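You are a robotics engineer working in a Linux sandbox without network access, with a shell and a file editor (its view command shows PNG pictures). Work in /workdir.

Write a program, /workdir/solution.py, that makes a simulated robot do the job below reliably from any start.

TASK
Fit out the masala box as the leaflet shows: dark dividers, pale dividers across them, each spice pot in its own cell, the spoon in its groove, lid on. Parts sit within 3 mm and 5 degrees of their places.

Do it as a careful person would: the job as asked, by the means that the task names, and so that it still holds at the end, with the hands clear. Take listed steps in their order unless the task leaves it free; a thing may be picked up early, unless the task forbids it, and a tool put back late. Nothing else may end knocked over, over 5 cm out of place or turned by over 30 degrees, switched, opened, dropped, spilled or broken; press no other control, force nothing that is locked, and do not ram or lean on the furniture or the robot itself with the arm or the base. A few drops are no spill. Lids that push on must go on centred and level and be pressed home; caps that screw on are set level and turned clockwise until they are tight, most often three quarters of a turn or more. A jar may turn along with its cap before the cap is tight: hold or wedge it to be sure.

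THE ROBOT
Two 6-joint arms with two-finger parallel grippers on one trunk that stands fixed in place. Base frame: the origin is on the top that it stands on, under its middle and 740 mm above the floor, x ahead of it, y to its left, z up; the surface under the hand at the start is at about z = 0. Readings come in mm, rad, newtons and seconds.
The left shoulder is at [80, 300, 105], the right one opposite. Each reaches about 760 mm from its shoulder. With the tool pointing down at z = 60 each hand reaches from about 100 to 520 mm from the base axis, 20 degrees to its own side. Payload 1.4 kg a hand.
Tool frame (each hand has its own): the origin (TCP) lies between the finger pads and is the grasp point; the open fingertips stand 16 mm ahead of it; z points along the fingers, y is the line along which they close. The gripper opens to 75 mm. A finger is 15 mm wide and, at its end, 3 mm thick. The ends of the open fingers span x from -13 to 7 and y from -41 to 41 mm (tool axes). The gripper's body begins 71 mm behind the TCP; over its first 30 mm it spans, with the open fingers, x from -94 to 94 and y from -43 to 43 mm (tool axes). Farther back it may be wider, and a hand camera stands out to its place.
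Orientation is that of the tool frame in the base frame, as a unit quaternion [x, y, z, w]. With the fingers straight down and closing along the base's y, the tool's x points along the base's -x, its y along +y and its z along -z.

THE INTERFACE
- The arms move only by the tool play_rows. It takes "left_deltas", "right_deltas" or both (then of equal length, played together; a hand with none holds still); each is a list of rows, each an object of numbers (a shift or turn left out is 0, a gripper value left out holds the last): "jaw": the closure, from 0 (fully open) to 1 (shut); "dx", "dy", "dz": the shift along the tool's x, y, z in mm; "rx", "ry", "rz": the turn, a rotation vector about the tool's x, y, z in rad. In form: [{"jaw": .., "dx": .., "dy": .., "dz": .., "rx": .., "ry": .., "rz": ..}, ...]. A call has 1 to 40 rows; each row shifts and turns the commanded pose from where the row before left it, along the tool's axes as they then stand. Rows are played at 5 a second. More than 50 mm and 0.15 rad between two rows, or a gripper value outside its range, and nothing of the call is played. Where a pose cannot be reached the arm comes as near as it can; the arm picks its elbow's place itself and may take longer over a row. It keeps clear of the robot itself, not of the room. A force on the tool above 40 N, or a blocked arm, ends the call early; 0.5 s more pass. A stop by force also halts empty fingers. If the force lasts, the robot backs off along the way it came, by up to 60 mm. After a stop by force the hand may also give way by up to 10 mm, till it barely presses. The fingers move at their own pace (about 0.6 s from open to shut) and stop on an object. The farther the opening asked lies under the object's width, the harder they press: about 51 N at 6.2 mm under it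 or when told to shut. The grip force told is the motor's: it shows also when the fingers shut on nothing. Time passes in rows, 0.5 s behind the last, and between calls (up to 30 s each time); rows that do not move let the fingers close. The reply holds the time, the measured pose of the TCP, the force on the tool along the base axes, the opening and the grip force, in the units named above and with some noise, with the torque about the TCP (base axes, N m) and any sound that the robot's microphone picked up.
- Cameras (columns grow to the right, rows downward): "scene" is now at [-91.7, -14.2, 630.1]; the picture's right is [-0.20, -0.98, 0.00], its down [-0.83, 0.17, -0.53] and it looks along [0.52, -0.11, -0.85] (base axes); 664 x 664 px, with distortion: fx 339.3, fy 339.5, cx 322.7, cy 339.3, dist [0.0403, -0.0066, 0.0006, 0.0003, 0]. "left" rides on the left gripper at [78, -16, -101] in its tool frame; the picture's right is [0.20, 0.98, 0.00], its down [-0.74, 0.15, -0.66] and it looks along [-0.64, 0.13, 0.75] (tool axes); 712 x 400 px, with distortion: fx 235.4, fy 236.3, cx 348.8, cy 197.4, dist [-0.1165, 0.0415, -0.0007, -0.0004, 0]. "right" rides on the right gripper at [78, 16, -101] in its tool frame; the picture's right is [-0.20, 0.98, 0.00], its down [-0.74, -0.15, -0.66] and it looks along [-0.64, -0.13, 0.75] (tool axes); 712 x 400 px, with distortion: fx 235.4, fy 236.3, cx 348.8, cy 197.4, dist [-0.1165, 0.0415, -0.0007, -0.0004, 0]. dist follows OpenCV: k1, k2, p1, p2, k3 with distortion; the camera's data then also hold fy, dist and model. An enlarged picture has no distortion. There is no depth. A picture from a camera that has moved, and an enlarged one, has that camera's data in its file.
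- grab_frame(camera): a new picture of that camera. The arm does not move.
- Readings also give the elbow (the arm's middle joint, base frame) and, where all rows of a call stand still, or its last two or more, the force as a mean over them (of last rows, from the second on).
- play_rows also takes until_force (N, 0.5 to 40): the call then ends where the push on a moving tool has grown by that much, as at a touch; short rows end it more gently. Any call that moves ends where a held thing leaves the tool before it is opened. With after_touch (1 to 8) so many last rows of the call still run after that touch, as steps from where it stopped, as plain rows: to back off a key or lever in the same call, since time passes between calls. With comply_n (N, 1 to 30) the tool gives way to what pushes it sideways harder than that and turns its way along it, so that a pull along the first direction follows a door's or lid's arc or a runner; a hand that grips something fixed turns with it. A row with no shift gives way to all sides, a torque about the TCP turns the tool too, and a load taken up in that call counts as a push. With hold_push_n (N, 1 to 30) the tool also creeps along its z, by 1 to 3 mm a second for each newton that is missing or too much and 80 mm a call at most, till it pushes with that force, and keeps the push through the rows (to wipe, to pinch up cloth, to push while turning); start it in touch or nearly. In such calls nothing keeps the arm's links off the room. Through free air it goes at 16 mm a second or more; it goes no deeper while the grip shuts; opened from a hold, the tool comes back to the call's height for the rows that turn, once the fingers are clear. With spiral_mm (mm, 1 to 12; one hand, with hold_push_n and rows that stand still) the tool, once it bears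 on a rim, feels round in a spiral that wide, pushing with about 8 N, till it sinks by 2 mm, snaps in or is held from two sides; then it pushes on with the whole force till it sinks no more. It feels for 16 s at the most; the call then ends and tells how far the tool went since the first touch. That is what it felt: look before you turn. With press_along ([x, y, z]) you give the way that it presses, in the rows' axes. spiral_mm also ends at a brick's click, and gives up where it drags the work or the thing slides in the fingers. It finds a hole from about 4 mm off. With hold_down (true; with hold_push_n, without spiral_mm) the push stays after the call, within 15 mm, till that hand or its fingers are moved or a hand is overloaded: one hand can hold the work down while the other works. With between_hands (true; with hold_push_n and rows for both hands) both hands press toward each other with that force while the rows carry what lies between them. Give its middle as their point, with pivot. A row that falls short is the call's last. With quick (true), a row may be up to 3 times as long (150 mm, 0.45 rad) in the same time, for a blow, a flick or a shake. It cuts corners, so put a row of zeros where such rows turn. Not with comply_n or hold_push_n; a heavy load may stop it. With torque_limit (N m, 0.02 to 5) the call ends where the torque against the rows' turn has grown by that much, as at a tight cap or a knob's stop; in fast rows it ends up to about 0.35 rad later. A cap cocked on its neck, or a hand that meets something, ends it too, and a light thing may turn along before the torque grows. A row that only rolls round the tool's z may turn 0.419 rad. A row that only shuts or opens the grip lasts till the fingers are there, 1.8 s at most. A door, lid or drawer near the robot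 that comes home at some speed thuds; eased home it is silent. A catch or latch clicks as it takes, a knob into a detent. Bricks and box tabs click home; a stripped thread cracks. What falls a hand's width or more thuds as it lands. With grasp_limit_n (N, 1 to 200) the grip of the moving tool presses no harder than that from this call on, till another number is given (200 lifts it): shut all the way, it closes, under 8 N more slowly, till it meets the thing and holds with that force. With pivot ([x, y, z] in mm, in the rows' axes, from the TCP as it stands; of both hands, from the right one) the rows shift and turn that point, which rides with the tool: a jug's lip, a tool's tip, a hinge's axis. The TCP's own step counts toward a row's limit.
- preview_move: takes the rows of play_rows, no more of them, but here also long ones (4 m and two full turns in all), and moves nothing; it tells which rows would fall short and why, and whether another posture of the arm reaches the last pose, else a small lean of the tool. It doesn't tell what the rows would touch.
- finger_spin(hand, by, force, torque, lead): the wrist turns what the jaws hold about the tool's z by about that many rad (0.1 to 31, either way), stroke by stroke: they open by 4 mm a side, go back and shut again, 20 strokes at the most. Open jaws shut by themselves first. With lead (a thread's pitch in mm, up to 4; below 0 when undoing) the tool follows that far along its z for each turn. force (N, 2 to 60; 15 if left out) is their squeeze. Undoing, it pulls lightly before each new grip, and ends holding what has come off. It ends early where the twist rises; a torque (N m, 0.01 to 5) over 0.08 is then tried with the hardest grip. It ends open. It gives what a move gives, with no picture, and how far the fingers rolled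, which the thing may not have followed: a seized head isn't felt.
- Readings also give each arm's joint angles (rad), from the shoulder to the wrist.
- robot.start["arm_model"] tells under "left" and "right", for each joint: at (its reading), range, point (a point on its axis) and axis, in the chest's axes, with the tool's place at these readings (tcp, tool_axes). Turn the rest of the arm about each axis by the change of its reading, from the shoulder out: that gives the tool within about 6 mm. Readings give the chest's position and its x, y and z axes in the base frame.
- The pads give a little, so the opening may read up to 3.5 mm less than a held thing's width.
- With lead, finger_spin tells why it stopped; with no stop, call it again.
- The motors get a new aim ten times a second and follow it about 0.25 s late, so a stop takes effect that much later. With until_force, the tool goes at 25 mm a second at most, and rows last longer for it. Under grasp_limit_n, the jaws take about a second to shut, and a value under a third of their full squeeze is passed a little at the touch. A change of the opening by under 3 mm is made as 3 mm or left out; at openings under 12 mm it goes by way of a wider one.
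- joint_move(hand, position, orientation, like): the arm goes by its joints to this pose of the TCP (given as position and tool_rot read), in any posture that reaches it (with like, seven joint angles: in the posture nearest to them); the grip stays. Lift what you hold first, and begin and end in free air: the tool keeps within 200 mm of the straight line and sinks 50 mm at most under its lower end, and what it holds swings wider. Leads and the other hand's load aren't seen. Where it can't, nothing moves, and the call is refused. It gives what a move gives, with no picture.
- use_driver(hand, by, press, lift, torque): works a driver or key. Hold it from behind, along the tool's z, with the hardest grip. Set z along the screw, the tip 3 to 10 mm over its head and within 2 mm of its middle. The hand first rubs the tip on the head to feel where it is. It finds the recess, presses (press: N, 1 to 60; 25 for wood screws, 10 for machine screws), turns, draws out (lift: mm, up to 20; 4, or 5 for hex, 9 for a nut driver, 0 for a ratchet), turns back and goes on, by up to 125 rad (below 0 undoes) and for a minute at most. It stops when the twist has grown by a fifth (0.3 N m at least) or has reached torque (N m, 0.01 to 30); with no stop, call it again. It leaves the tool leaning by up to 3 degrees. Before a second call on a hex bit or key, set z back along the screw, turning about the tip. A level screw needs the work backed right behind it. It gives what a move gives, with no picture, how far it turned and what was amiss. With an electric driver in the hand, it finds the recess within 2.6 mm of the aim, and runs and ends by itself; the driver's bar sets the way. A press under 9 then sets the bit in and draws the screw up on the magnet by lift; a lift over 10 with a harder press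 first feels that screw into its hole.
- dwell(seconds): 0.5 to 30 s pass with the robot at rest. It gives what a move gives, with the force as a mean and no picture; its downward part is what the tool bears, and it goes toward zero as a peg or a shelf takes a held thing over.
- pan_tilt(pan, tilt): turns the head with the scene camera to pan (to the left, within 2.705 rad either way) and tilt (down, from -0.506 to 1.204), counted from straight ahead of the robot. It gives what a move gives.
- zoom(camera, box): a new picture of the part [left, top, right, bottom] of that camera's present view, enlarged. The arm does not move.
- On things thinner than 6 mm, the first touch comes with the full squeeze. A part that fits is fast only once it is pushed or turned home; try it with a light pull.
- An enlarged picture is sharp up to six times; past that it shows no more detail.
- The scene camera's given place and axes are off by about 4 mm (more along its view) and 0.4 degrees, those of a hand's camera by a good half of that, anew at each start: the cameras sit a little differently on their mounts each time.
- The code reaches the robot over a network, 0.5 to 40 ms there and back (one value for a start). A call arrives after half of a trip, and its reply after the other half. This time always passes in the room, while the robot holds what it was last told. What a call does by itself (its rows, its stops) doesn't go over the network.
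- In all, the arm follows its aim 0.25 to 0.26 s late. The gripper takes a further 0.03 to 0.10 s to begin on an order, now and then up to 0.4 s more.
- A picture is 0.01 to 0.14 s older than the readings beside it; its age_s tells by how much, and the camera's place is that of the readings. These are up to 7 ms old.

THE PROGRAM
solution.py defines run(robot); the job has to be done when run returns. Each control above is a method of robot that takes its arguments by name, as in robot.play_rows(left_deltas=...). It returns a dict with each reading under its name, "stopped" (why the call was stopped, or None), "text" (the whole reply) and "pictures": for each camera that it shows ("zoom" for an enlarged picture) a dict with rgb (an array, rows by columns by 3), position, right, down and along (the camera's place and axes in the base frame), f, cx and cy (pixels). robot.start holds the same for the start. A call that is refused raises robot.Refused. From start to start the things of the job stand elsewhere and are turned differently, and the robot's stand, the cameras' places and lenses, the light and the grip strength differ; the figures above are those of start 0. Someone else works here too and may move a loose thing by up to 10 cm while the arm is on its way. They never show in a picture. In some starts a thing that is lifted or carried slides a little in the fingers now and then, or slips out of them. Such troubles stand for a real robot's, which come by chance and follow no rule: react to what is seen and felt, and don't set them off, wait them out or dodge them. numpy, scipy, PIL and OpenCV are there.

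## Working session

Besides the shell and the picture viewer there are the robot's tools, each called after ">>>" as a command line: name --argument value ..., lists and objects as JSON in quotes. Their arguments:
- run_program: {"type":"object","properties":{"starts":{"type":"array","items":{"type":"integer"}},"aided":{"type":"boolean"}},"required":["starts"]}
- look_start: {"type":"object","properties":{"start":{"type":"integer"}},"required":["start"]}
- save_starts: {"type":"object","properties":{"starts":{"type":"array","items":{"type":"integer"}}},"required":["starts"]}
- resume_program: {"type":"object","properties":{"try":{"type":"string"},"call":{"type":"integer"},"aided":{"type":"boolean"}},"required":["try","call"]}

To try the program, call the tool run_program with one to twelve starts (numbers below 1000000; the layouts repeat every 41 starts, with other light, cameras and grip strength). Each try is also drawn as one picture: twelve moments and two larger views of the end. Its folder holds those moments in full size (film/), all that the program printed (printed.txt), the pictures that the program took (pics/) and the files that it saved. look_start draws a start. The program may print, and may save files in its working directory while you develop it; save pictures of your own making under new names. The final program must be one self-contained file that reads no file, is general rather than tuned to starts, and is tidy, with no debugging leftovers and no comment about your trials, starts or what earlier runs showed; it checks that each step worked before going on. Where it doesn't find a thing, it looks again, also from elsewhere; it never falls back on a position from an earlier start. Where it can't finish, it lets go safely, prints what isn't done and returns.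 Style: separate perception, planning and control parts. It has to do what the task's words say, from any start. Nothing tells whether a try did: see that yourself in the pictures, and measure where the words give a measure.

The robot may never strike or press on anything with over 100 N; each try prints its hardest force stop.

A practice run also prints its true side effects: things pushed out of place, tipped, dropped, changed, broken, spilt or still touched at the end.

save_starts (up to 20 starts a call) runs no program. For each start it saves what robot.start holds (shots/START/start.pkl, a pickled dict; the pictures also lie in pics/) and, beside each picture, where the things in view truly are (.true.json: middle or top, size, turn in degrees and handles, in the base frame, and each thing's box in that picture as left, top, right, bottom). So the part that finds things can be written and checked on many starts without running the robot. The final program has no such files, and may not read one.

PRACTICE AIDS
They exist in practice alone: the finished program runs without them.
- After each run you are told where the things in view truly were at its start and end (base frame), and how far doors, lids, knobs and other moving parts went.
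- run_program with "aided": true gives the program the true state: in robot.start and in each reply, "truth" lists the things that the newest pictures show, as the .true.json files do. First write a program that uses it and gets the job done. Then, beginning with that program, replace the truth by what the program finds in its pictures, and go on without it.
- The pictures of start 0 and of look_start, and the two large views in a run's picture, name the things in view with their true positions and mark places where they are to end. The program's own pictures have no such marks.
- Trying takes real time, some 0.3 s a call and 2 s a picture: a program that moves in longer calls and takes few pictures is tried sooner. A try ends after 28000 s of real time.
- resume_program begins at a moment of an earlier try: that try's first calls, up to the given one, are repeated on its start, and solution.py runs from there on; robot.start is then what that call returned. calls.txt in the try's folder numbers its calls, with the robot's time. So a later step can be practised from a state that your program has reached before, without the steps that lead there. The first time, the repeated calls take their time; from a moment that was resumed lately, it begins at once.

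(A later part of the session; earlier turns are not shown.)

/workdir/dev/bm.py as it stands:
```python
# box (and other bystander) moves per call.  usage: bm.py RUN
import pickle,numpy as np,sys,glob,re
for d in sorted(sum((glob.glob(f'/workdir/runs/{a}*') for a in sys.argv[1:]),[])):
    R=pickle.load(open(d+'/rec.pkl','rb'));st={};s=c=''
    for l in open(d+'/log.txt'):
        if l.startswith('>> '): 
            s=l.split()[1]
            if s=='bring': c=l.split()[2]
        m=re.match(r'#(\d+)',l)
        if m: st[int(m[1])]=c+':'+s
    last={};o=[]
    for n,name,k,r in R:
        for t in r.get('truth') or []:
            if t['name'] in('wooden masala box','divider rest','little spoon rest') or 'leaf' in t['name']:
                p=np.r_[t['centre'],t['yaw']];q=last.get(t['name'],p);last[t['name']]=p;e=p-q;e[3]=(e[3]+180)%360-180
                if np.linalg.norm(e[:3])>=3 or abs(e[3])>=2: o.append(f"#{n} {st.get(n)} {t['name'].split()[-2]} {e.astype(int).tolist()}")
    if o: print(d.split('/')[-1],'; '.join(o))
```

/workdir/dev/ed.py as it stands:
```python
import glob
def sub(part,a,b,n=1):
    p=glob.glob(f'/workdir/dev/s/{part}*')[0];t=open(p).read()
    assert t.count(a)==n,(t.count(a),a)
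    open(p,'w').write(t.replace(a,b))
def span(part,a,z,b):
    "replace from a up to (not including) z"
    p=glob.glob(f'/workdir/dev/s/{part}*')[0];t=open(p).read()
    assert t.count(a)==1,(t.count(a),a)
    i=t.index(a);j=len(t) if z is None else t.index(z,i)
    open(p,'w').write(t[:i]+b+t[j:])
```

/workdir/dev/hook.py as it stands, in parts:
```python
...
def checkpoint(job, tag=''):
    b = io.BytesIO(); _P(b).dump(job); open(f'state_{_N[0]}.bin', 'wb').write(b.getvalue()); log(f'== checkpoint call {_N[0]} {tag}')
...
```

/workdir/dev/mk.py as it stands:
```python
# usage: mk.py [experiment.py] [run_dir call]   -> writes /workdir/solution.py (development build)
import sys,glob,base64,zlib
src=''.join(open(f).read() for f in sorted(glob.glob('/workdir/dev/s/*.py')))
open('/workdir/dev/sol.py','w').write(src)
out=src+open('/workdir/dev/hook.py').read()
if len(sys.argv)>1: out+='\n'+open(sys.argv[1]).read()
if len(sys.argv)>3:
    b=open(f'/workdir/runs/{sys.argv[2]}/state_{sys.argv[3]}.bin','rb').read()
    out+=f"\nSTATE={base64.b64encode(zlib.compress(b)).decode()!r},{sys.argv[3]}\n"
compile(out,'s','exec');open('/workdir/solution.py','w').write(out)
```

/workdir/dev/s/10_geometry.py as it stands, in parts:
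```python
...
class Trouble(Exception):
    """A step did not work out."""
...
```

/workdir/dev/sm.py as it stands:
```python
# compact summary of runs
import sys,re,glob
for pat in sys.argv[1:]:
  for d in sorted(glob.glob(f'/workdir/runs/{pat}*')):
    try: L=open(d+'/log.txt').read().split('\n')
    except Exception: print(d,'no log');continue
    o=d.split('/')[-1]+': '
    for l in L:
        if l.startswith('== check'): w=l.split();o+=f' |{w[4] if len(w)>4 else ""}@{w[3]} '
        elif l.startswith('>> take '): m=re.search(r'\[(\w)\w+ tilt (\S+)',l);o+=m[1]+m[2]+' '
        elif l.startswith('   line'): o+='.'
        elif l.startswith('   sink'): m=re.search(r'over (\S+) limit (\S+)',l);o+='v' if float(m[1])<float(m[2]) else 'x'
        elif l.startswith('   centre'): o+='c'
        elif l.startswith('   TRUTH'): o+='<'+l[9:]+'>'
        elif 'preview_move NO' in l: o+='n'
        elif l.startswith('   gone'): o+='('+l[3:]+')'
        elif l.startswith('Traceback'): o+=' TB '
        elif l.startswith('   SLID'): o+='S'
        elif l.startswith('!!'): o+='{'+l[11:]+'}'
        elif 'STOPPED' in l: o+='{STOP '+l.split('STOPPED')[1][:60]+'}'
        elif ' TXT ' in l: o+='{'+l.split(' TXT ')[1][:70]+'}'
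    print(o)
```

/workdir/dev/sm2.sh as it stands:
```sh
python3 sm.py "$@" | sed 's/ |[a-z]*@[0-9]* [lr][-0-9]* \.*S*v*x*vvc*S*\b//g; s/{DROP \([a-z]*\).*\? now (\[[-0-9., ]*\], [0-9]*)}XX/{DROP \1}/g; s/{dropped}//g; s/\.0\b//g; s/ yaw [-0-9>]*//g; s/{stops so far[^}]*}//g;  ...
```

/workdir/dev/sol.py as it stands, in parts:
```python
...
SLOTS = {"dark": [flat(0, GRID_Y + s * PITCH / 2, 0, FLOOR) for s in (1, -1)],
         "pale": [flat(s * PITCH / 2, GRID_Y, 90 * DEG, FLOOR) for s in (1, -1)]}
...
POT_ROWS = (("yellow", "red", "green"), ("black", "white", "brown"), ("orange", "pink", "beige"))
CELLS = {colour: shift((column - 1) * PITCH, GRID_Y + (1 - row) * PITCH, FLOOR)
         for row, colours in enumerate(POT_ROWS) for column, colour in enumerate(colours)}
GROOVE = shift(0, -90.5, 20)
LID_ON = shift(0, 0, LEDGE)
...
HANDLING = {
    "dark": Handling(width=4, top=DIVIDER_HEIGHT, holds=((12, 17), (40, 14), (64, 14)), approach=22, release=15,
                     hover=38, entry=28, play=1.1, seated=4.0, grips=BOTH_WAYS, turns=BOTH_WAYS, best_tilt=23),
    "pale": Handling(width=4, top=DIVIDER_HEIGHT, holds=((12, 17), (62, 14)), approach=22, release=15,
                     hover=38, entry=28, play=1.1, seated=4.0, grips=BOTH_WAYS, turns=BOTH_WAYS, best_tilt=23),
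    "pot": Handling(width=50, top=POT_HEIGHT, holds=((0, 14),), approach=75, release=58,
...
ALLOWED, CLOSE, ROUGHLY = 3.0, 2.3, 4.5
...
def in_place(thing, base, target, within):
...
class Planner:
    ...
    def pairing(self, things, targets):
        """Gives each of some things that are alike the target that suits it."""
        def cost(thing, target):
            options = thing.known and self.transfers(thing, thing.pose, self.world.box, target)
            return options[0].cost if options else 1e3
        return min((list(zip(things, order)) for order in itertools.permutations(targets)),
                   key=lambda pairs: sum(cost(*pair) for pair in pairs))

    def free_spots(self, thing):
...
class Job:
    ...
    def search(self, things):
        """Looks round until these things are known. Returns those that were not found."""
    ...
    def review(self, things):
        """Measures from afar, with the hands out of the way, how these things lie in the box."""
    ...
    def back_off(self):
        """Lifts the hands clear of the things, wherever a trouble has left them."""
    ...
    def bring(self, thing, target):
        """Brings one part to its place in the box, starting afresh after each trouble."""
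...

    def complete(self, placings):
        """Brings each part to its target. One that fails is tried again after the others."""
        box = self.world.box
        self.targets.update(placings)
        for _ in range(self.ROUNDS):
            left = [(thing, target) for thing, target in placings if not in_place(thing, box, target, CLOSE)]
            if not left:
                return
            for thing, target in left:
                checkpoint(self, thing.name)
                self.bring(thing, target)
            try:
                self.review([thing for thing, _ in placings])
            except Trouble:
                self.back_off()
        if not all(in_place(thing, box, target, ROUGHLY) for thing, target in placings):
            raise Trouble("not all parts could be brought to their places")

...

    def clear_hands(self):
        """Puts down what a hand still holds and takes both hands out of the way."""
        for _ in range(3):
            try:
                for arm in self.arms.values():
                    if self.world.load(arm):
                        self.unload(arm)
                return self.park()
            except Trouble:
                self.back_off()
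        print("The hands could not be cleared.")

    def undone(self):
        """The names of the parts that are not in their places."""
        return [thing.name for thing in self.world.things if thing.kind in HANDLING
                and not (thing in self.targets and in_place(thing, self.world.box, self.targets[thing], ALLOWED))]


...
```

View /workdir/dev/a.png

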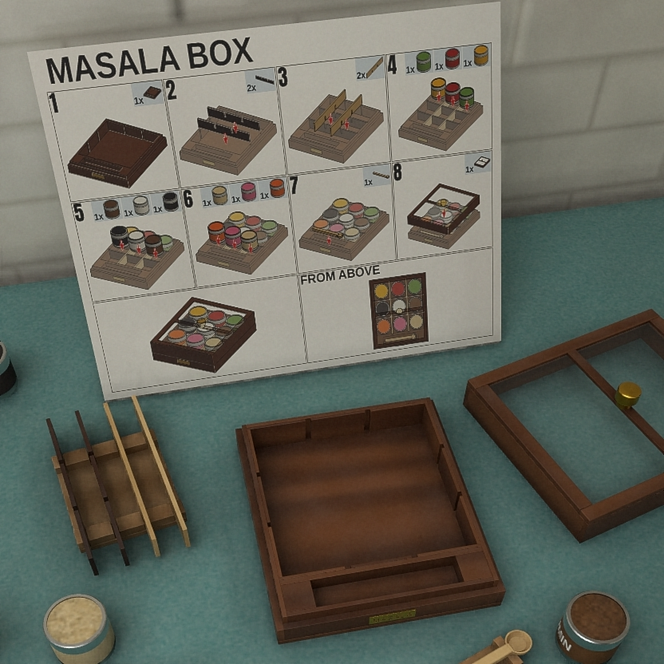

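```bash
cd /workdir/dev; cat > e.py <<'E'
from ed import *
span('80','''    def complete(self, placings):''','''    def clear_hands(self):''','''    def placed(self, thing, within):
        return thing in self.targets and in_place(thing, self.world.box, self.targets[thing], within)

    def complete(self, targets):
        """Brings each part to its target. One that fails is tried again after the others.

        Parts of the same kind from earlier steps are checked along with them.
        """
        kinds = {thing.kind for thing in targets}
        limits = {thing: ALLOWED for thing in self.targets if thing.kind in kinds}
        limits.update(dict.fromkeys(targets, CLOSE))
        self.targets.update(targets)
        for _ in range(self.ROUNDS):
            left = [thing for thing, within in limits.items() if not self.placed(thing, within)]
            if not left:
                return
            for thing in left:
                checkpoint(self, thing.name)
                self.bring(thing, self.targets[thing])
            try:
                self.review(limits)
            except Trouble:
                self.back_off()

    def check_so_far(self):
        if not all(self.placed(thing, ROUGHLY) for thing in self.targets):
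            raise Trouble("not all parts could be brought to their places")

    def fit_out(self):
        """The leaflet's steps, in their order."""
        world = self.world
        for kind, slots in SLOTS.items():
            if self.search([world.box, world.rack]):
                raise Trouble("the box or the divider rack cannot be found")
            self.complete(self.planner.pairing([divider for divider in world.dividers if divider.kind == kind], slots))
            self.check_so_far()
        for row in POT_ROWS:
            self.complete({world.pots[colour]: CELLS[colour] for colour in row})
        self.check_so_far()
        self.complete({world.spoon: GROOVE})
        self.check_so_far()
        self.complete({world.lid: LID_ON})

''')
sub('80','''        return [thing.name for thing in self.world.things if thing.kind in HANDLING
                and not (thing in self.targets and in_place(thing, self.world.box, self.targets[thing], ALLOWED))]
''','''        return [thing.name for thing in self.world.things if thing.kind in HANDLING and not self.placed(thing, ALLOWED)]
''')
sub('60','''        return min((list(zip(things, order)) for order in itertools.permutations(targets)),
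                   key=lambda pairs: sum(cost(*pair) for pair in pairs))
''','''        return min((dict(zip(things, order)) for order in itertools.permutations(targets)),
                   key=lambda pairs: sum(cost(*pair) for pair in pairs.items()))
''')
E
python3 e.py; python3 final.py; python3 mk.py; cp -r s s_031; grep -n "^   review dark\|^   review pale" ../runs/030*/log.txt | awk '{print $4,$5,$6,$7,$8,$9,$10}' | sort | uniq -c | sort -rn | head -3
```

```text
never used: ['run', '_']
undefined: set()
unused in outline {'eye'}
unused in hides {'skin', 'eye'}
2330 lines
     48 divider [0. 0. 0. 0. 0. 0.]
```

>>> run_program --starts '[247,248,249,250,251,252,253,254,259,261,262,263]' --aided true

```text
start 247: the program ran to its end; ended at 596 s after 614 calls; force stops 0; side effects: none; picture: runs/031_start247/film.png
truly, at the start (base frame, mm): wooden masala box middle [327.0, -53.0, 17.0], turned -89.0 degrees; dark divider middle [414.0, 191.0, 19.0], turned -13.0 degrees; pale divider middle [401.0, 136.0, 19.0], turned -13.0 degrees; dark divider middle [407.0, 164.0, 19.0], turned -13.0 degrees; pale divider middle [395.0, 109.0, 19.0], turned -13.0 degrees; yellow turmeric pot middle [100.0, -148.0, 21.0], turned -101.0 degrees; red chilli pot middle [469.0, 402.0, 21.0], turned -67.0 degrees; green cardamom pot middle [221.0, -394.0, 21.0], turned -97.0 degrees; black mustard pot middle [142.0, 70.0, 21.0], turned -172.0 degrees; white salt pot middle [306.0, 318.0, 21.0], turned 24.0 degrees; brown cumin pot middle [218.0, -488.0, 21.0], turned 103.0 degrees; orange mace pot middle [229.0, 464.0, 21.0], turned -94.0 degrees; pink rose petal pot middle [199.0, 154.0, 21.0], turned 26.0 degrees; beige sesame pot middle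 [548.0, 279.0, 21.0], turned 4.0 degrees; little wooden spice spoon middle [166.0, -69.0, 16.0], turned -83.0 degrees; glazed masala box lid middle [390.0, -327.0, 28.0], turned 4.0 degrees
truly, at the end (base frame, mm): wooden masala box middle [327.0, -52.0, 17.0], turned -89.0 degrees; dark divider middle [372.0, -51.0, 19.0], turned -89.0 degrees; pale divider middle [343.0, -81.0, 19.0], turned 1.0 degrees; dark divider middle [314.0, -53.0, 19.0], turned -89.0 degrees; pale divider middle [343.0, -23.0, 19.0], turned 1.0 degrees; yellow turmeric pot middle [401.0, 7.0, 27.0], turned -39.0 degrees; red chilli pot middle [402.0, -50.0, 27.0], turned -139.0 degrees; green cardamom pot middle [402.0, -108.0, 27.0], turned -111.0 degrees; black mustard pot middle [342.0, 6.0, 27.0], turned 129.0 degrees; white salt pot middle [343.0, -52.0, 27.0], turned -20.0 degrees; brown cumin pot middle [345.0, -110.0, 27.0], turned -150.0 degrees; orange mace pot middle [285.0, 5.0, 27.0], turned 71.0 degrees; pink rose petal pot middle [285.0, -52.0, 27.0], turned -3.0 degrees; beige sesame pot middle [286.0, -111.0, 27.0], turned -40.0 degrees; little wooden spice spoon middle [238.0, -53.0, 24.0], turned -89.0 degrees; glazed masala box lid middle [328.0, -51.0, 52.0], turned 91.0 degrees
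The masala box is fitted out.
calls 614 real 1081s

start 248: the program ran to its end; ended at 617 s after 649 calls; force stops 0; side effects: none; picture: runs/031_start248/film.png
truly, at the start (base frame, mm): wooden masala box middle [387.0, 135.0, 17.0], turned -85.0 degrees; dark divider middle [348.0, 388.0, 19.0], turned 19.0 degrees; pale divider middle [366.0, 335.0, 19.0], turned 19.0 degrees; dark divider middle [357.0, 361.0, 19.0], turned 19.0 degrees; pale divider middle [375.0, 308.0, 19.0], turned 19.0 degrees; yellow turmeric pot middle [170.0, 293.0, 21.0], turned -31.0 degrees; red chilli pot middle [151.0, 491.0, 21.0], turned -130.0 degrees; green cardamom pot middle [183.0, -150.0, 21.0], turned -56.0 degrees; white salt pot middle [280.0, 585.0, 21.0], turned 166.0 degrees; brown cumin pot middle [213.0, 16.0, 21.0], turned 64.0 degrees; orange mace pot middle [97.0, 101.0, 21.0], turned 75.0 degrees; pink rose petal pot middle [583.0, 502.0, 21.0], turned -134.0 degrees; beige sesame pot middle [303.0, 484.0, 21.0], turned -87.0 degrees; little wooden spice spoon middle [199.0, 189.0, 16.0], turned -127.0 degrees; glazed masala box lid middle [473.0, -235.0, 28.0], turned -81.0 degrees; divider rest middle [361.0, 348.0, 8.0], turned -71.0 degrees
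truly, at the end (base frame, mm): wooden masala box middle [389.0, 135.0, 17.0], turned -85.0 degrees; dark divider middle [434.0, 139.0, 19.0], turned -84.0 degrees; pale divider middle [408.0, 107.0, 19.0], turned 6.0 degrees; dark divider middle [376.0, 134.0, 19.0], turned -84.0 degrees; pale divider middle [402.0, 165.0, 19.0], turned 5.0 degrees; yellow turmeric pot middle [458.0, 199.0, 27.0], turned 154.0 degrees; red chilli pot middle [463.0, 142.0, 27.0], turned 86.0 degrees; green cardamom pot middle [469.0, 83.0, 27.0], turned -36.0 degrees; black mustard pot middle [401.0, 195.0, 27.0], turned -8.0 degrees; white salt pot middle [406.0, 136.0, 27.0], turned 21.0 degrees; brown cumin pot middle [410.0, 78.0, 27.0], turned 85.0 degrees; orange mace pot middle [341.0, 188.0, 27.0], turned 125.0 degrees; pink rose petal pot middle [347.0, 131.0, 27.0], turned -98.0 degrees; beige sesame pot middle [354.0, 72.0, 27.0], turned 113.0 degrees; little wooden spice spoon middle [300.0, 127.0, 24.0], turned -85.0 degrees; glazed masala box lid middle [389.0, 134.0, 52.0], turned -85.0 degrees
The masala box is fitted out.
calls 649 real 1138s

start 249: the program ran to its end; ended at 719 s after 747 calls; force stops 0; side effects: none; picture: runs/031_start249/film.png
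truly, at the start (base frame, mm): wooden masala box middle [413.0, -97.0, 17.0], turned -98.0 degrees; dark divider middle [425.0, 131.0, 19.0], turned -2.0 degrees; pale divider middle [423.0, 75.0, 19.0], turned -2.0 degrees; dark divider middle [424.0, 103.0, 19.0], turned -2.0 degrees; pale divider middle [422.0, 47.0, 19.0], turned -2.0 degrees; yellow turmeric pot middle [470.0, -281.0, 21.0], turned -48.0 degrees; red chilli pot middle [281.0, 312.0, 21.0], turned 152.0 degrees; green cardamom pot middle [168.0, -536.0, 21.0], turned 52.0 degrees; black mustard pot middle [139.0, 197.0, 21.0], turned 134.0 degrees; white salt pot middle [489.0, 309.0, 21.0], turned 30.0 degrees; brown cumin pot middle [214.0, -350.0, 21.0], turned 68.0 degrees; orange mace pot middle [200.0, 11.0, 21.0], turned -56.0 degrees; pink rose petal pot middle [257.0, 178.0, 21.0], turned -66.0 degrees; beige sesame pot middle [412.0, 220.0, 21.0], turned 169.0 degrees; little wooden spice spoon middle [182.0, -141.0, 16.0], turned -101.0 degrees; glazed masala box lid middle [413.0, -486.0, 28.0], turned -105.0 degrees
truly, at the end (base frame, mm): wooden masala box middle [412.0, -95.0, 17.0], turned -98.0 degrees; dark divider middle [399.0, -94.0, 19.0], turned -98.0 degrees; pale divider middle [432.0, -69.0, 19.0], turned -8.0 degrees; dark divider middle [457.0, -102.0, 19.0], turned 82.0 degrees; pale divider middle [425.0, -126.0, 19.0], turned -8.0 degrees; yellow turmeric pot middle [495.0, -48.0, 27.0], turned -25.0 degrees; red chilli pot middle [486.0, -105.0, 27.0], turned 40.0 degrees; green cardamom pot middle [477.0, -163.0, 27.0], turned 164.0 degrees; black mustard pot middle [437.0, -40.0, 27.0], turned 26.0 degrees; white salt pot middle [429.0, -99.0, 27.0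], turned -21.0 degrees; brown cumin pot middle [420.0, -154.0, 27.0], turned 166.0 degrees; orange mace pot middle [380.0, -32.0, 27.0], turned -33.0 degrees; pink rose petal pot middle [371.0, -89.0, 27.0], turned -88.0 degrees; beige sesame pot middle [362.0, -147.0, 27.0], turned 131.0 degrees; little wooden spice spoon middle [322.0, -83.0, 24.0], turned -98.0 degrees; glazed masala box lid middle [413.0, -95.0, 52.0], turned -98.0 degrees
The masala box is fitted out.
calls 747 real 1269s

start 250: the program ran to its end; ended at 629 s after 659 calls; force stops 0; side effects: none; picture: runs/031_start250/film.png
truly, at the start (base frame, mm): wooden masala box middle [401.0, -223.0, 17.0], turned -160.0 degrees; dark divider middle [399.0, 71.0, 19.0], turned 14.0 degrees; pale divider middle [413.0, 16.0, 19.0], turned 14.0 degrees; dark divider middle [406.0, 44.0, 19.0], turned 14.0 degrees; pale divider middle [420.0, -11.0, 19.0], turned 14.0 degrees; yellow turmeric pot middle [166.0, -436.0, 21.0], turned 91.0 degrees; red chilli pot middle [218.0, 158.0, 21.0], turned 100.0 degrees; green cardamom pot middle [258.0, -458.0, 21.0], turned 169.0 degrees; black mustard pot middle [149.0, -70.0, 21.0], turned 97.0 degrees; white salt pot middle [443.0, 307.0, 21.0], turned -35.0 degrees; brown cumin pot middle [183.0, -320.0, 21.0], turned 93.0 degrees; orange mace pot middle [160.0, 70.0, 21.0], turned 147.0 degrees; pink rose petal pot middle [307.0, 207.0, 21.0], turned -136.0 degrees; beige sesame pot middle [496.0, 151.0, 21.0], turned -10.0 degrees; little wooden spice spoon middle [213.0, -146.0, 16.0], turned -98.0 degrees; glazed masala box lid middle [491.0, -528.0, 28.0], turned -101.0 degrees
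truly, at the end (base frame, mm): wooden masala box middle [403.0, -222.0, 17.0], turned -160.0 degrees; dark divider middle [417.0, -264.0, 19.0], turned 20.0 degrees; pale divider middle [381.0, -247.0, 19.0], turned -70.0 degrees; dark divider middle [398.0, -210.0, 19.0], turned 19.0 degrees; pale divider middle [435.0, -228.0, 19.0], turned -71.0 degrees; yellow turmeric pot middle [482.0, -272.0, 27.0], turned 82.0 degrees; red chilli pot middle [427.0, -291.0, 27.0], turned 30.0 degrees; green cardamom pot middle [372.0, -311.0, 27.0], turned -141.0 degrees; black mustard pot middle [463.0, -218.0, 27.0], turned 146.0 degrees; white salt pot middle [408.0, -237.0, 27.0], turned -57.0 degrees; brown cumin pot middle [353.0, -256.0, 27.0], turned 128.0 degrees; orange mace pot middle [443.0, -164.0, 27.0], turned 166.0 degrees; pink rose petal pot middle [389.0, -183.0, 27.0], turned 139.0 degrees; beige sesame pot middle [333.0, -201.0, 27.0], turned -20.0 degrees; little wooden spice spoon middle [374.0, -138.0, 24.0], turned -161.0 degrees; glazed masala box lid middle [403.0, -222.0, 52.0], turned 20.0 degrees
The masala box is fitted out.
calls 659 real 1177s

start 251: the program ran to its end; ended at 604 s after 615 calls; force stops 0; side effects: none; picture: runs/031_start251/film.png
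truly, at the start (base frame, mm): wooden masala box middle [374.0, -259.0, 17.0], turned -85.0 degrees; dark divider middle [400.0, 76.0, 19.0], turned 3.0 degrees; pale divider middle [402.0, 21.0, 19.0], turned 3.0 degrees; dark divider middle [401.0, 49.0, 19.0], turned 3.0 degrees; pale divider middle [404.0, -7.0, 19.0], turned 3.0 degrees; yellow turmeric pot middle [174.0, -274.0, 21.0], turned -5.0 degrees; red chilli pot middle [171.0, 83.0, 21.0], turned -108.0 degrees; green cardamom pot middle [114.0, -137.0, 21.0], turned -173.0 degrees; black mustard pot middle [444.0, -82.0, 21.0], turned -158.0 degrees; white salt pot middle [278.0, 311.0, 21.0], turned -78.0 degrees; brown cumin pot middle [189.0, -364.0, 21.0], turned 92.0 degrees; orange mace pot middle [173.0, -21.0, 21.0], turned -180.0 degrees; pink rose petal pot middle [341.0, 161.0, 21.0], turned 85.0 degrees; beige sesame pot middle [429.0, 147.0, 21.0], turned 140.0 degrees; little wooden spice spoon middle [199.0, -121.0, 16.0], turned -112.0 degrees; glazed masala box lid middle [400.0, -511.0, 28.0], turned 79.0 degrees
truly, at the end (base frame, mm): wooden masala box middle [375.0, -259.0, 17.0], turned -85.0 degrees; dark divider middle [362.0, -261.0, 19.0], turned 95.0 degrees; pale divider middle [394.0, -287.0, 19.0], turned 5.0 degrees; dark divider middle [420.0, -255.0, 19.0], turned 95.0 degrees; pale divider middle [388.0, -229.0, 19.0], turned 5.0 degrees; yellow turmeric pot middle [443.0, -194.0, 27.0], turned -15.0 degrees; red chilli pot middle [449.0, -252.0, 27.0], turned 92.0 degrees; green cardamom pot middle [455.0, -310.0, 27.0], turned 86.0 degrees; black mustard pot middle [386.0, -199.0, 27.0], turned 102.0 degrees; white salt pot middle [391.0, -258.0, 27.0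], turned -163.0 degrees; brown cumin pot middle [395.0, -317.0, 27.0], turned 128.0 degrees; orange mace pot middle [327.0, -205.0, 27.0], turned 125.0 degrees; pink rose petal pot middle [333.0, -264.0, 27.0], turned 76.0 degrees; beige sesame pot middle [339.0, -321.0, 27.0], turned 131.0 degrees; little wooden spice spoon middle [285.0, -267.0, 24.0], turned -85.0 degrees; glazed masala box lid middle [375.0, -260.0, 52.0], turned 95.0 degrees
The masala box is fitted out.
calls 615 real 1110s

start 252: the program ran to its end; ended at 557 s after 587 calls; force stops 0; side effects: none; picture: runs/031_start252/film.png
truly, at the start (base frame, mm): wooden masala box middle [409.0, 160.0, 17.0], turned -89.0 degrees; dark divider middle [403.0, 397.0, 19.0], turned 18.0 degrees; pale divider middle [420.0, 343.0, 19.0], turned 18.0 degrees; dark divider middle [411.0, 370.0, 19.0], turned 18.0 degrees; pale divider middle [428.0, 317.0, 19.0], turned 18.0 degrees; yellow turmeric pot middle [134.0, -95.0, 21.0], turned 165.0 degrees; red chilli pot middle [161.0, 231.0, 21.0], turned -172.0 degrees; green cardamom pot middle [141.0, 73.0, 21.0], turned 179.0 degrees; black mustard pot middle [494.0, 631.0, 21.0], turned 99.0 degrees; white salt pot middle [172.0, 570.0, 21.0], turned 166.0 degrees; brown cumin pot middle [258.0, -5.0, 21.0], turned -158.0 degrees; orange mace pot middle [87.0, 458.0, 21.0], turned -16.0 degrees; pink rose petal pot middle [273.0, 392.0, 21.0], turned -106.0 degrees; little wooden spice spoon middle [235.0, 211.0, 16.0], turned -73.0 degrees; glazed masala box lid middle [420.0, -100.0, 28.0], turned 0.0 degrees; divider rest middle [415.0, 357.0, 8.0], turned -72.0 degrees
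truly, at the end (base frame, mm): wooden masala box middle [409.0, 160.0, 17.0], turned -89.0 degrees; dark divider middle [454.0, 161.0, 19.0], turned -89.0 degrees; pale divider middle [426.0, 131.0, 19.0], turned 1.0 degrees; dark divider middle [396.0, 159.0, 19.0], turned -89.0 degrees; pale divider middle [425.0, 189.0, 19.0], turned 1.0 degrees; yellow turmeric pot middle [482.0, 220.0, 27.0], turned 149.0 degrees; red chilli pot middle [483.0, 160.0, 27.0], turned -96.0 degrees; green cardamom pot middle [484.0, 104.0, 27.0], turned 179.0 degrees; black mustard pot middle [424.0, 218.0, 27.0], turned 55.0 degrees; white salt pot middle [426.0, 160.0, 27.0], turned -29.0 degrees; brown cumin pot middle [425.0, 103.0, 27.0], turned 173.0 degrees; orange mace pot middle [366.0, 216.0, 27.0], turned -150.0 degrees; pink rose petal pot middle [367.0, 158.0, 27.0], turned 90.0 degrees; beige sesame pot middle [368.0, 100.0, 27.0], turned 16.0 degrees; little wooden spice spoon middle [320.0, 158.0, 24.0], turned -89.0 degrees; glazed masala box lid middle [409.0, 159.0, 52.0], turned 91.0 degrees
The masala box is fitted out.
calls 587 real 1065s

start 253: the program ran to its end; ended at 631 s after 677 calls; force stops 0; side effects: none; picture: runs/031_start253/film.png
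truly, at the start (base frame, mm): wooden masala box middle [391.0, -54.0, 17.0], turned -93.0 degrees; dark divider middle [406.0, 182.0, 19.0], turned 12.0 degrees; pale divider middle [417.0, 127.0, 19.0], turned 12.0 degrees; dark divider middle [412.0, 154.0, 19.0], turned 12.0 degrees; pale divider middle [423.0, 100.0, 19.0], turned 12.0 degrees; yellow turmeric pot middle [139.0, -96.0, 21.0], turned 138.0 degrees; red chilli pot middle [513.0, 258.0, 21.0], turned 74.0 degrees; green cardamom pot middle [151.0, -205.0, 21.0], turned 161.0 degrees; black mustard pot middle [237.0, 117.0, 21.0], turned -115.0 degrees; white salt pot middle [337.0, 408.0, 21.0], turned 107.0 degrees; brown cumin pot middle [196.0, -301.0, 21.0], turned 67.0 degrees; orange mace pot middle [129.0, 35.0, 21.0], turned 81.0 degrees; pink rose petal pot middle [329.0, 260.0, 21.0], turned -14.0 degrees; beige sesame pot middle [422.0, 283.0, 21.0], turned 136.0 degrees; little wooden spice spoon middle [231.0, -85.0, 16.0], turned -102.0 degrees; glazed masala box lid middle [420.0, -308.0, 28.0], turned -6.0 degrees
truly, at the end (base frame, mm): wooden masala box middle [392.0, -55.0, 17.0], turned -93.0 degrees; dark divider middle [436.0, -58.0, 19.0], turned -93.0 degrees; pale divider middle [409.0, -27.0, 19.0], turned -3.0 degrees; dark divider middle [378.0, -55.0, 19.0], turned -93.0 degrees; pale divider middle [406.0, -85.0, 19.0], turned -3.0 degrees; yellow turmeric pot middle [470.0, -2.0, 27.0], turned 177.0 degrees; red chilli pot middle [466.0, -59.0, 27.0], turned 11.0 degrees; green cardamom pot middle [461.0, -119.0, 27.0], turned 68.0 degrees; black mustard pot middle [410.0, 2.0, 27.0], turned -103.0 degrees; white salt pot middle [408.0, -57.0, 27.0], turned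 43.0 degrees; brown cumin pot middle [404.0, -113.0, 27.0], turned 154.0 degrees; orange mace pot middle [354.0, 6.0, 27.0], turned 3.0 degrees; pink rose petal pot middle [350.0, -53.0, 27.0], turned -47.0 degrees; beige sesame pot middle [347.0, -111.0, 27.0], turned 88.0 degrees; little wooden spice spoon middle [301.0, -49.0, 24.0], turned -94.0 degrees; glazed masala box lid middle [392.0, -55.0, 52.0], turned 87.0 degrees
The masala box is fitted out.
calls 677 real 1220s

start 254: the program ran to its end; ended at 564 s after 609 calls; force stops 0; side effects: none; picture: runs/031_start254/film.png
truly, at the start (base frame, mm): wooden masala box middle [428.0, -52.0, 17.0], turned -93.0 degrees; dark divider middle [429.0, 161.0, 19.0], turned -2.0 degrees; pale divider middle [427.0, 105.0, 19.0], turned -2.0 degrees; dark divider middle [428.0, 133.0, 19.0], turned -2.0 degrees; pale divider middle [426.0, 77.0, 19.0], turned -2.0 degrees; yellow turmeric pot middle [250.0, -260.0, 21.0], turned 113.0 degrees; red chilli pot middle [526.0, 243.0, 21.0], turned 79.0 degrees; green cardamom pot middle [231.0, -383.0, 21.0], turned -96.0 degrees; black mustard pot middle [269.0, 420.0, 21.0], turned -159.0 degrees; white salt pot middle [408.0, 385.0, 21.0], turned 4.0 degrees; brown cumin pot middle [149.0, -192.0, 21.0], turned -122.0 degrees; orange mace pot middle [417.0, 217.0, 21.0], turned -2.0 degrees; pink rose petal pot middle [125.0, 99.0, 21.0], turned -112.0 degrees; beige sesame pot middle [269.0, 126.0, 21.0], turned 12.0 degrees; little wooden spice spoon middle [247.0, -96.0, 16.0], turned -124.0 degrees; glazed masala box lid middle [405.0, -294.0, 28.0], turned -4.0 degrees
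truly, at the end (base frame, mm): wooden masala box middle [428.0, -53.0, 17.0], turned -93.0 degrees; dark divider middle [473.0, -55.0, 19.0], turned -93.0 degrees; pale divider middle [442.0, -83.0, 19.0], turned -3.0 degrees; dark divider middle [415.0, -52.0, 19.0], turned -93.0 degrees; pale divider middle [446.0, -25.0, 19.0], turned -3.0 degrees; yellow turmeric pot middle [504.0, 2.0, 27.0], turned -159.0 degrees; red chilli pot middle [502.0, -55.0, 27.0], turned 32.0 degrees; green cardamom pot middle [499.0, -114.0, 27.0], turned 36.0 degrees; black mustard pot middle [446.0, 3.0, 27.0], turned 123.0 degrees; white salt pot middle [443.0, -54.0, 27.0], turned -59.0 degrees; brown cumin pot middle [441.0, -112.0, 27.0], turned -94.0 degrees; orange mace pot middle [388.0, 7.0, 27.0], turned -5.0 degrees; pink rose petal pot middle [385.0, -51.0, 27.0], turned -161.0 degrees; beige sesame pot middle [383.0, -109.0, 27.0], turned -6.0 degrees; little wooden spice spoon middle [339.0, -48.0, 24.0], turned -93.0 degrees; glazed masala box lid middle [428.0, -53.0, 52.0], turned 87.0 degrees
The masala box is fitted out.
calls 609 real 1071s

start 259: the program ran to its end; ended at 598 s after 642 calls; force stops 0; side effects: none; picture: runs/031_start259/film.png
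truly, at the start (base frame, mm): wooden masala box middle [393.0, -168.0, 17.0], turned -91.0 degrees; dark divider middle [436.0, 96.0, 19.0], turned 3.0 degrees; pale divider middle [439.0, 40.0, 19.0], turned 3.0 degrees; dark divider middle [437.0, 68.0, 19.0], turned 3.0 degrees; pale divider middle [440.0, 12.0, 19.0], turned 3.0 degrees; yellow turmeric pot middle [214.0, -346.0, 21.0], turned -170.0 degrees; red chilli pot middle [222.0, -16.0, 21.0], turned -3.0 degrees; green cardamom pot middle [141.0, -439.0, 21.0], turned -143.0 degrees; black mustard pot middle [112.0, -164.0, 21.0], turned 8.0 degrees; white salt pot middle [153.0, 192.0, 21.0], turned 58.0 degrees; brown cumin pot middle [238.0, -463.0, 21.0], turned 52.0 degrees; orange mace pot middle [510.0, 232.0, 21.0], turned -179.0 degrees; pink rose petal pot middle [85.0, 70.0, 21.0], turned -85.0 degrees; beige sesame pot middle [218.0, 95.0, 21.0], turned -7.0 degrees; little wooden spice spoon middle [227.0, -187.0, 16.0], turned -92.0 degrees; glazed masala box lid middle [410.0, -447.0, 28.0], turned 0.0 degrees
truly, at the end (base frame, mm): wooden masala box middle [392.0, -167.0, 17.0], turned -91.0 degrees; dark divider middle [379.0, -167.0, 19.0], turned 89.0 degrees; pale divider middle [408.0, -197.0, 19.0], turned -2.0 degrees; dark divider middle [437.0, -169.0, 19.0], turned 88.0 degrees; pale divider middle [410.0, -139.0, 19.0], turned -2.0 degrees; yellow turmeric pot middle [468.0, -111.0, 27.0], turned 159.0 degrees; red chilli pot middle [467.0, -169.0, 27.0], turned -5.0 degrees; green cardamom pot middle [465.0, -227.0, 27.0], turned 125.0 degrees; black mustard pot middle [411.0, -110.0, 27.0], turned -8.0 degrees; white salt pot middle [408.0, -167.0, 27.0], turned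 -34.0 degrees; brown cumin pot middle [406.0, -225.0, 27.0], turned 141.0 degrees; orange mace pot middle [352.0, -108.0, 27.0], turned 144.0 degrees; pink rose petal pot middle [350.0, -165.0, 27.0], turned -116.0 degrees; beige sesame pot middle [349.0, -223.0, 27.0], turned -24.0 degrees; little wooden spice spoon middle [303.0, -164.0, 24.0], turned -92.0 degrees; glazed masala box lid middle [392.0, -167.0, 52.0], turned 88.0 degrees
The masala box is fitted out.
calls 642 real 1125s

start 261: the program ran to its end; ended at 665 s after 702 calls; force stops 0; side effects: none; picture: runs/031_start261/film.png
truly, at the start (base frame, mm): wooden masala box middle [393.0, 218.0, 17.0], turned -177.0 degrees; dark divider middle [401.0, 493.0, 19.0], turned 6.0 degrees; pale divider middle [407.0, 437.0, 19.0], turned 6.0 degrees; dark divider middle [404.0, 465.0, 19.0], turned 6.0 degrees; pale divider middle [410.0, 409.0, 19.0], turned 6.0 degrees; yellow turmeric pot middle [181.0, 75.0, 21.0], turned 22.0 degrees; red chilli pot middle [312.0, 616.0, 21.0], turned 102.0 degrees; green cardamom pot middle [235.0, -142.0, 21.0], turned -73.0 degrees; black mustard pot middle [65.0, 474.0, 21.0], turned 167.0 degrees; white salt pot middle [210.0, 695.0, 21.0], turned -83.0 degrees; brown cumin pot middle [242.0, -31.0, 21.0], turned 7.0 degrees; orange mace pot middle [398.0, 608.0, 21.0], turned 152.0 degrees; pink rose petal pot middle [216.0, 402.0, 21.0], turned 100.0 degrees; beige sesame pot middle [482.0, 674.0, 21.0], turned -5.0 degrees; little wooden spice spoon middle [250.0, 208.0, 16.0], turned -77.0 degrees; glazed masala box lid middle [439.0, -105.0, 28.0], turned -173.0 degrees
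truly, at the end (base frame, mm): wooden masala box middle [395.0, 216.0, 17.0], turned -177.0 degrees; dark divider middle [398.0, 171.0, 19.0], turned 3.0 degrees; pale divider middle [367.0, 198.0, 19.0], turned -87.0 degrees; dark divider middle [395.0, 229.0, 19.0], turned 3.0 degrees; pale divider middle [426.0, 201.0, 19.0], turned -87.0 degrees; yellow turmeric pot middle [459.0, 146.0, 27.0], turned -1.0 degrees; red chilli pot middle [399.0, 143.0, 27.0], turned 29.0 degrees; green cardamom pot middle [341.0, 140.0, 27.0], turned -25.0 degrees; black mustard pot middle [455.0, 203.0, 27.0], turned 140.0 degrees; white salt pot middle [397.0, 201.0, 27.0], turned 159.0 degrees; brown cumin pot middle [338.0, 197.0, 27.0], turned 115.0 degrees; orange mace pot middle [450.0, 261.0, 27.0], turned 50.0 degrees; pink rose petal pot middle [393.0, 258.0, 27.0], turned -17.0 degrees; beige sesame pot middle [336.0, 254.0, 27.0], turned -92.0 degrees; little wooden spice spoon middle [391.0, 308.0, 24.0], turned -177.0 degrees; glazed masala box lid middle [396.0, 217.0, 52.0], turned -177.0 degrees
The masala box is fitted out.
calls 702 real 1257s

start 262: the program ran to its end; ended at 1047 s after 1054 calls; force stops 0; side effects: none; picture: runs/031_start262/film.png
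truly, at the start (base frame, mm): wooden masala box middle [397.0, -89.0, 17.0], turned -87.0 degrees; dark divider middle [409.0, 133.0, 19.0], turned -5.0 degrees; pale divider middle [405.0, 77.0, 19.0], turned -5.0 degrees; dark divider middle [407.0, 105.0, 19.0], turned -5.0 degrees; pale divider middle [402.0, 50.0, 19.0], turned -5.0 degrees; yellow turmeric pot middle [183.0, -285.0, 21.0], turned -136.0 degrees; red chilli pot middle [97.0, 154.0, 21.0], turned 108.0 degrees; green cardamom pot middle [197.0, -481.0, 21.0], turned -127.0 degrees; black mustard pot middle [184.0, 201.0, 21.0], turned 56.0 degrees; white salt pot middle [456.0, 318.0, 21.0], turned -138.0 degrees; brown cumin pot middle [134.0, -190.0, 21.0], turned -175.0 degrees; orange mace pot middle [224.0, 40.0, 21.0], turned 6.0 degrees; pink rose petal pot middle [124.0, -69.0, 21.0], turned -130.0 degrees; beige sesame pot middle [417.0, 216.0, 21.0], turned -151.0 degrees; little wooden spice spoon middle [203.0, -101.0, 16.0], turned -97.0 degrees; glazed masala box lid middle [413.0, -342.0, 28.0], turned 170.0 degrees
truly, at the end (base frame, mm): wooden masala box middle [398.0, -88.0, 17.0], turned -87.0 degrees; dark divider middle [443.0, -86.0, 19.0], turned -87.0 degrees; pale divider middle [412.0, -59.0, 19.0], turned 3.0 degrees; dark divider middle [385.0, -89.0, 19.0], turned -87.0 degrees; pale divider middle [415.0, -117.0, 19.0], turned 3.0 degrees; yellow turmeric pot middle [469.0, -27.0, 27.0], turned 48.0 degrees; red chilli pot middle [472.0, -85.0, 27.0], turned 66.0 degrees; green cardamom pot middle [473.0, -142.0, 27.0], turned -40.0 degrees; black mustard pot middle [410.0, -30.0, 27.0], turned -106.0 degrees; white salt pot middle [414.0, -88.0, 27.0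], turned -179.0 degrees; brown cumin pot middle [418.0, -146.0, 27.0], turned -142.0 degrees; orange mace pot middle [353.0, -33.0, 27.0], turned 84.0 degrees; pink rose petal pot middle [357.0, -91.0, 27.0], turned 172.0 degrees; beige sesame pot middle [359.0, -149.0, 27.0], turned -178.0 degrees; glazed masala box lid middle [398.0, -88.0, 52.0], turned -87.0 degrees
The masala box is fitted out.
calls 1054 real 1877s

start 263: the program ran to its end; ended at 626 s after 692 calls; force stops 0; side effects: none; picture: runs/031_start263/film.png
truly, at the start (base frame, mm): wooden masala box middle [324.0, -54.0, 17.0], turned -97.0 degrees; dark divider middle [315.0, 184.0, 19.0], turned -6.0 degrees; pale divider middle [309.0, 128.0, 19.0], turned -6.0 degrees; dark divider middle [312.0, 156.0, 19.0], turned -6.0 degrees; pale divider middle [306.0, 100.0, 19.0], turned -6.0 degrees; yellow turmeric pot middle [166.0, -286.0, 21.0], turned 155.0 degrees; red chilli pot middle [318.0, 266.0, 21.0], turned -86.0 degrees; green cardamom pot middle [-54.0, -305.0, 21.0], turned 124.0 degrees; black mustard pot middle [32.0, 116.0, 21.0], turned 125.0 degrees; white salt pot middle [396.0, 380.0, 21.0], turned 69.0 degrees; brown cumin pot middle [5.0, -162.0, 21.0], turned -66.0 degrees; orange mace pot middle [121.0, 128.0, 21.0], turned -172.0 degrees; pink rose petal pot middle [255.0, 419.0, 21.0], turned 97.0 degrees; beige sesame pot middle [519.0, 248.0, 21.0], turned -65.0 degrees; little wooden spice spoon middle [129.0, -64.0, 16.0], turned -129.0 degrees; glazed masala box lid middle [320.0, -305.0, 28.0], turned 0.0 degrees
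truly, at the end (base frame, mm): wooden masala box middle [325.0, -53.0, 17.0], turned -97.0 degrees; dark divider middle [370.0, -58.0, 19.0], turned -97.0 degrees; pale divider middle [338.0, -84.0, 19.0], turned -7.0 degrees; dark divider middle [312.0, -51.0, 19.0], turned -97.0 degrees; pale divider middle [344.0, -26.0, 19.0], turned -7.0 degrees; yellow turmeric pot middle [405.0, -4.0, 27.0], turned 0.0 degrees; red chilli pot middle [399.0, -61.0, 27.0], turned -153.0 degrees; green cardamom pot middle [392.0, -121.0, 27.0], turned -35.0 degrees; black mustard pot middle [347.0, 3.0, 27.0], turned 118.0 degrees; white salt pot middle [340.0, -54.0, 27.0], turned 3.0 degrees; brown cumin pot middle [333.0, -112.0, 27.0], turned -28.0 degrees; orange mace pot middle [291.0, 9.0, 27.0], turned -119.0 degrees; pink rose petal pot middle [285.0, -49.0, 27.0], turned 0.0 degrees; beige sesame pot middle [278.0, -106.0, 27.0], turned -116.0 degrees; little wooden spice spoon middle [235.0, -42.0, 24.0], turned -97.0 degrees; glazed masala box lid middle [325.0, -52.0, 52.0], turned 83.0 degrees
The masala box is fitted out.
calls 692 real 1181s
```

```bash
cd /workdir/dev; python3 pchk.py 031 | cut -c1-200; python3 bm.py 031 | cut -c1-300; for d in ../runs/031*; do sh sm2.sh $(basename $d) | cut -c1-1500; done; cd ../runs;  for r in 031*; do n=$(grep -c "^== check" $r/log.txt); if [ $n -gt 15 ]; then echo $r $(grep "^== check" $r/log.txt | awk '{printf "%s:%s ",$4,$5}'); fi; done
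```

```text
031_start247 n=15 P(>3)=0.00 pots mean [-0.1  0.3] spoon[-0.5  1.3] red[-0.8  0.8] lid[-0.9  0.7]
031_start248 n=15 P(>3)=0.00 pots mean [0.3 0.3] beige[1.2 1.1] black[-0.8  1.4] green[1.  0.6]
031_start249 n=15 P(>3)=0.00 pots mean [-0.1  0.3] white[1.3 1. ] yellow[-0.4  1.1] orange[-0.2  1.1]
031_start250 n=15 P(>3)=0.00 pots mean [ 0.2 -0.2] spoon[-1.1  1.6] beige[ 0.6 -1.1] orange[0.6 0.8]
031_start251 n=15 P(>3)=0.00 pots mean [-0.1 -0.1] brown[ 1.2 -1.4] black[-1.   0.4] orange[-0.5 -0.9]
031_start252 n=15 P(>3)=0.00 pots mean [ 0.2 -0.2] brown[-0.9 -1.2] spoon[-0.1  1.3] red[ 1.1 -0.2]
031_start253 n=15 P(>3)=0.01 pots mean [0.1 0.1] green[ 1.7 -1.1] orange[-0.9  0.8] yellow[0.4 1.1]
031_start254 n=15 P(>3)=0.00 pots mean [-0.  -0.4] red[-1.5  0.1] spoon[-0.5  1.4] black[ 1.2 -0.7]
031_start259 n=15 P(>3)=0.00 pots mean [-0.4  0.1] spoon[-0.9  1.1] black[0.2 1.2] beige[-1.2  0.1]
031_start261 n=15 P(>3)=0.00 pots mean [-0.2 -0.3] yellow[-1.6 -0.6] spoon[-0.6 -1.5] white[-0.8 -0.9]
031_start262 n=15 P(>3)=0.00 pots mean [0.3 0. ] green[-0.5 -1.6] brown[0.6 1.1] pink[0.6 1. ]
031_start263 n=15 P(>3)=0.00 pots mean [0.2 0.1] pink[0.8 1.6] green[1.7 0.4] beige[0.3 1.4]
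pots 108 [0.03, 0.01] [0.66, 0.7]
031_start247:  |lid@578 r8 S.....vv
031_start248: 
031_start249:  |black@361 l-20 {SLIP}{stopped in row 7 (left hand): the held thing left the tool; the commanded pose is now the measured one}l-20 {SLIP}{stopped in row 7 (left hand): the held thing left the tool; the commanded pose is now the measured one}r30 S...vvccc
031_start250:  |white@346 l0 r8 ...vvcS{the beige pot does not show in its place}SS
031_start251:  |white@331 l0 r8 ...vvc
031_start252:  |yellow@178 l8 <yellow turmeric pot [134, -95, 21] -> [107, -98, 21] tilt 0><yellow turmeric pot [103, -99, 21] -> [56, -104, 21] tilt 0>{the yellow pot is not where it was}nnnnnl8 ...vvc
031_start253:  |yellow@224 l23 <yellow turmeric pot [139, -96, 21] -> [138, -67, 21] tilt 0><yellow turmeric pot [138, -64, 21] -> [136, -24, 21] tilt 0>{the yellow pot is not where it was}l23 ....vvc
031_start254: 
031_start259: 
031_start261:  |yellow@237 l8 <yellow turmeric pot [181, 75, 21] -> [185, 134, 21] tilt 0>{the yellow pot is not where it was}<yellow turmeric pot [185, 134, 21] -> [189, 173, 21] tilt 0>l8 ....xvvcc
031_start262:  |yellow@238 r-20 <yellow turmeric pot [183, -285, 21] -> [183, -338, 21] tilt 0><yellow turmeric pot [183, -339, 21] -> [183, -383, 21] tilt 0>......vvcccS |green@322 r16 {SLIP}{stopped in row 5 (right hand): the held thing left the tool; the commanded pose is now the measured one}r16 {SLIP}{stopped in row 10 (right hand): the held thing left the tool; the commanded pose is now the measured one}r50 {SLIP}{stopped in row 7 (right hand): the held thing left the tool; the commanded pose is now the measured one}{the green pot is not where it was}r40 {the green pot is not where it was}r40 {the green pot is not where it was}r11 <green cardamom pot [290, -457, 25] -> [271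, -517, 21] tilt 180><pink rose petal pot [124, -69, 21] -> [125, -56, 26] tilt 85><pink rose petal pot [125, -56, 26] -> [124, -66, 25] tilt 90><pink rose petal pot [124, -66, 25] -> [119, -87, 25] tilt 90>SS |green@622 l-60 r16 ......vvcSSS |pink@853 r8 {the pink pot is not where it was}l-50 r8 ..S.vvc
031_start263:  |green@287 nnnnnnnnnnr-30 <green cardamom pot [-54, -305, 21] -> [-67, -258, 21] tilt 0>{right hand out of reach, approached as far as the arm can: row 3 (row }{right hand out of reach, approached as far as the arm can: row 1 (row }{the right arm fell short}nnr-20 nn...vvccSSS |black@366 nnnnnr8 ......vvcS |pink@524 l8 ...vxcS
031_start249 40:dark 108:dark 157:pale 187:pale 244:yellow 277:red 319:green 361:black 449:white 484:brown 523:orange 557:pink 590:beige 629:spoon 674:spoon 713:lid
031_start262 19:dark 74:dark 112:pale 140:pale 238:yellow 285:red 322:green 622:green 706:black 739:white 771:brown 817:orange 853:pink 936:beige 978:spoon 1020:lid
```

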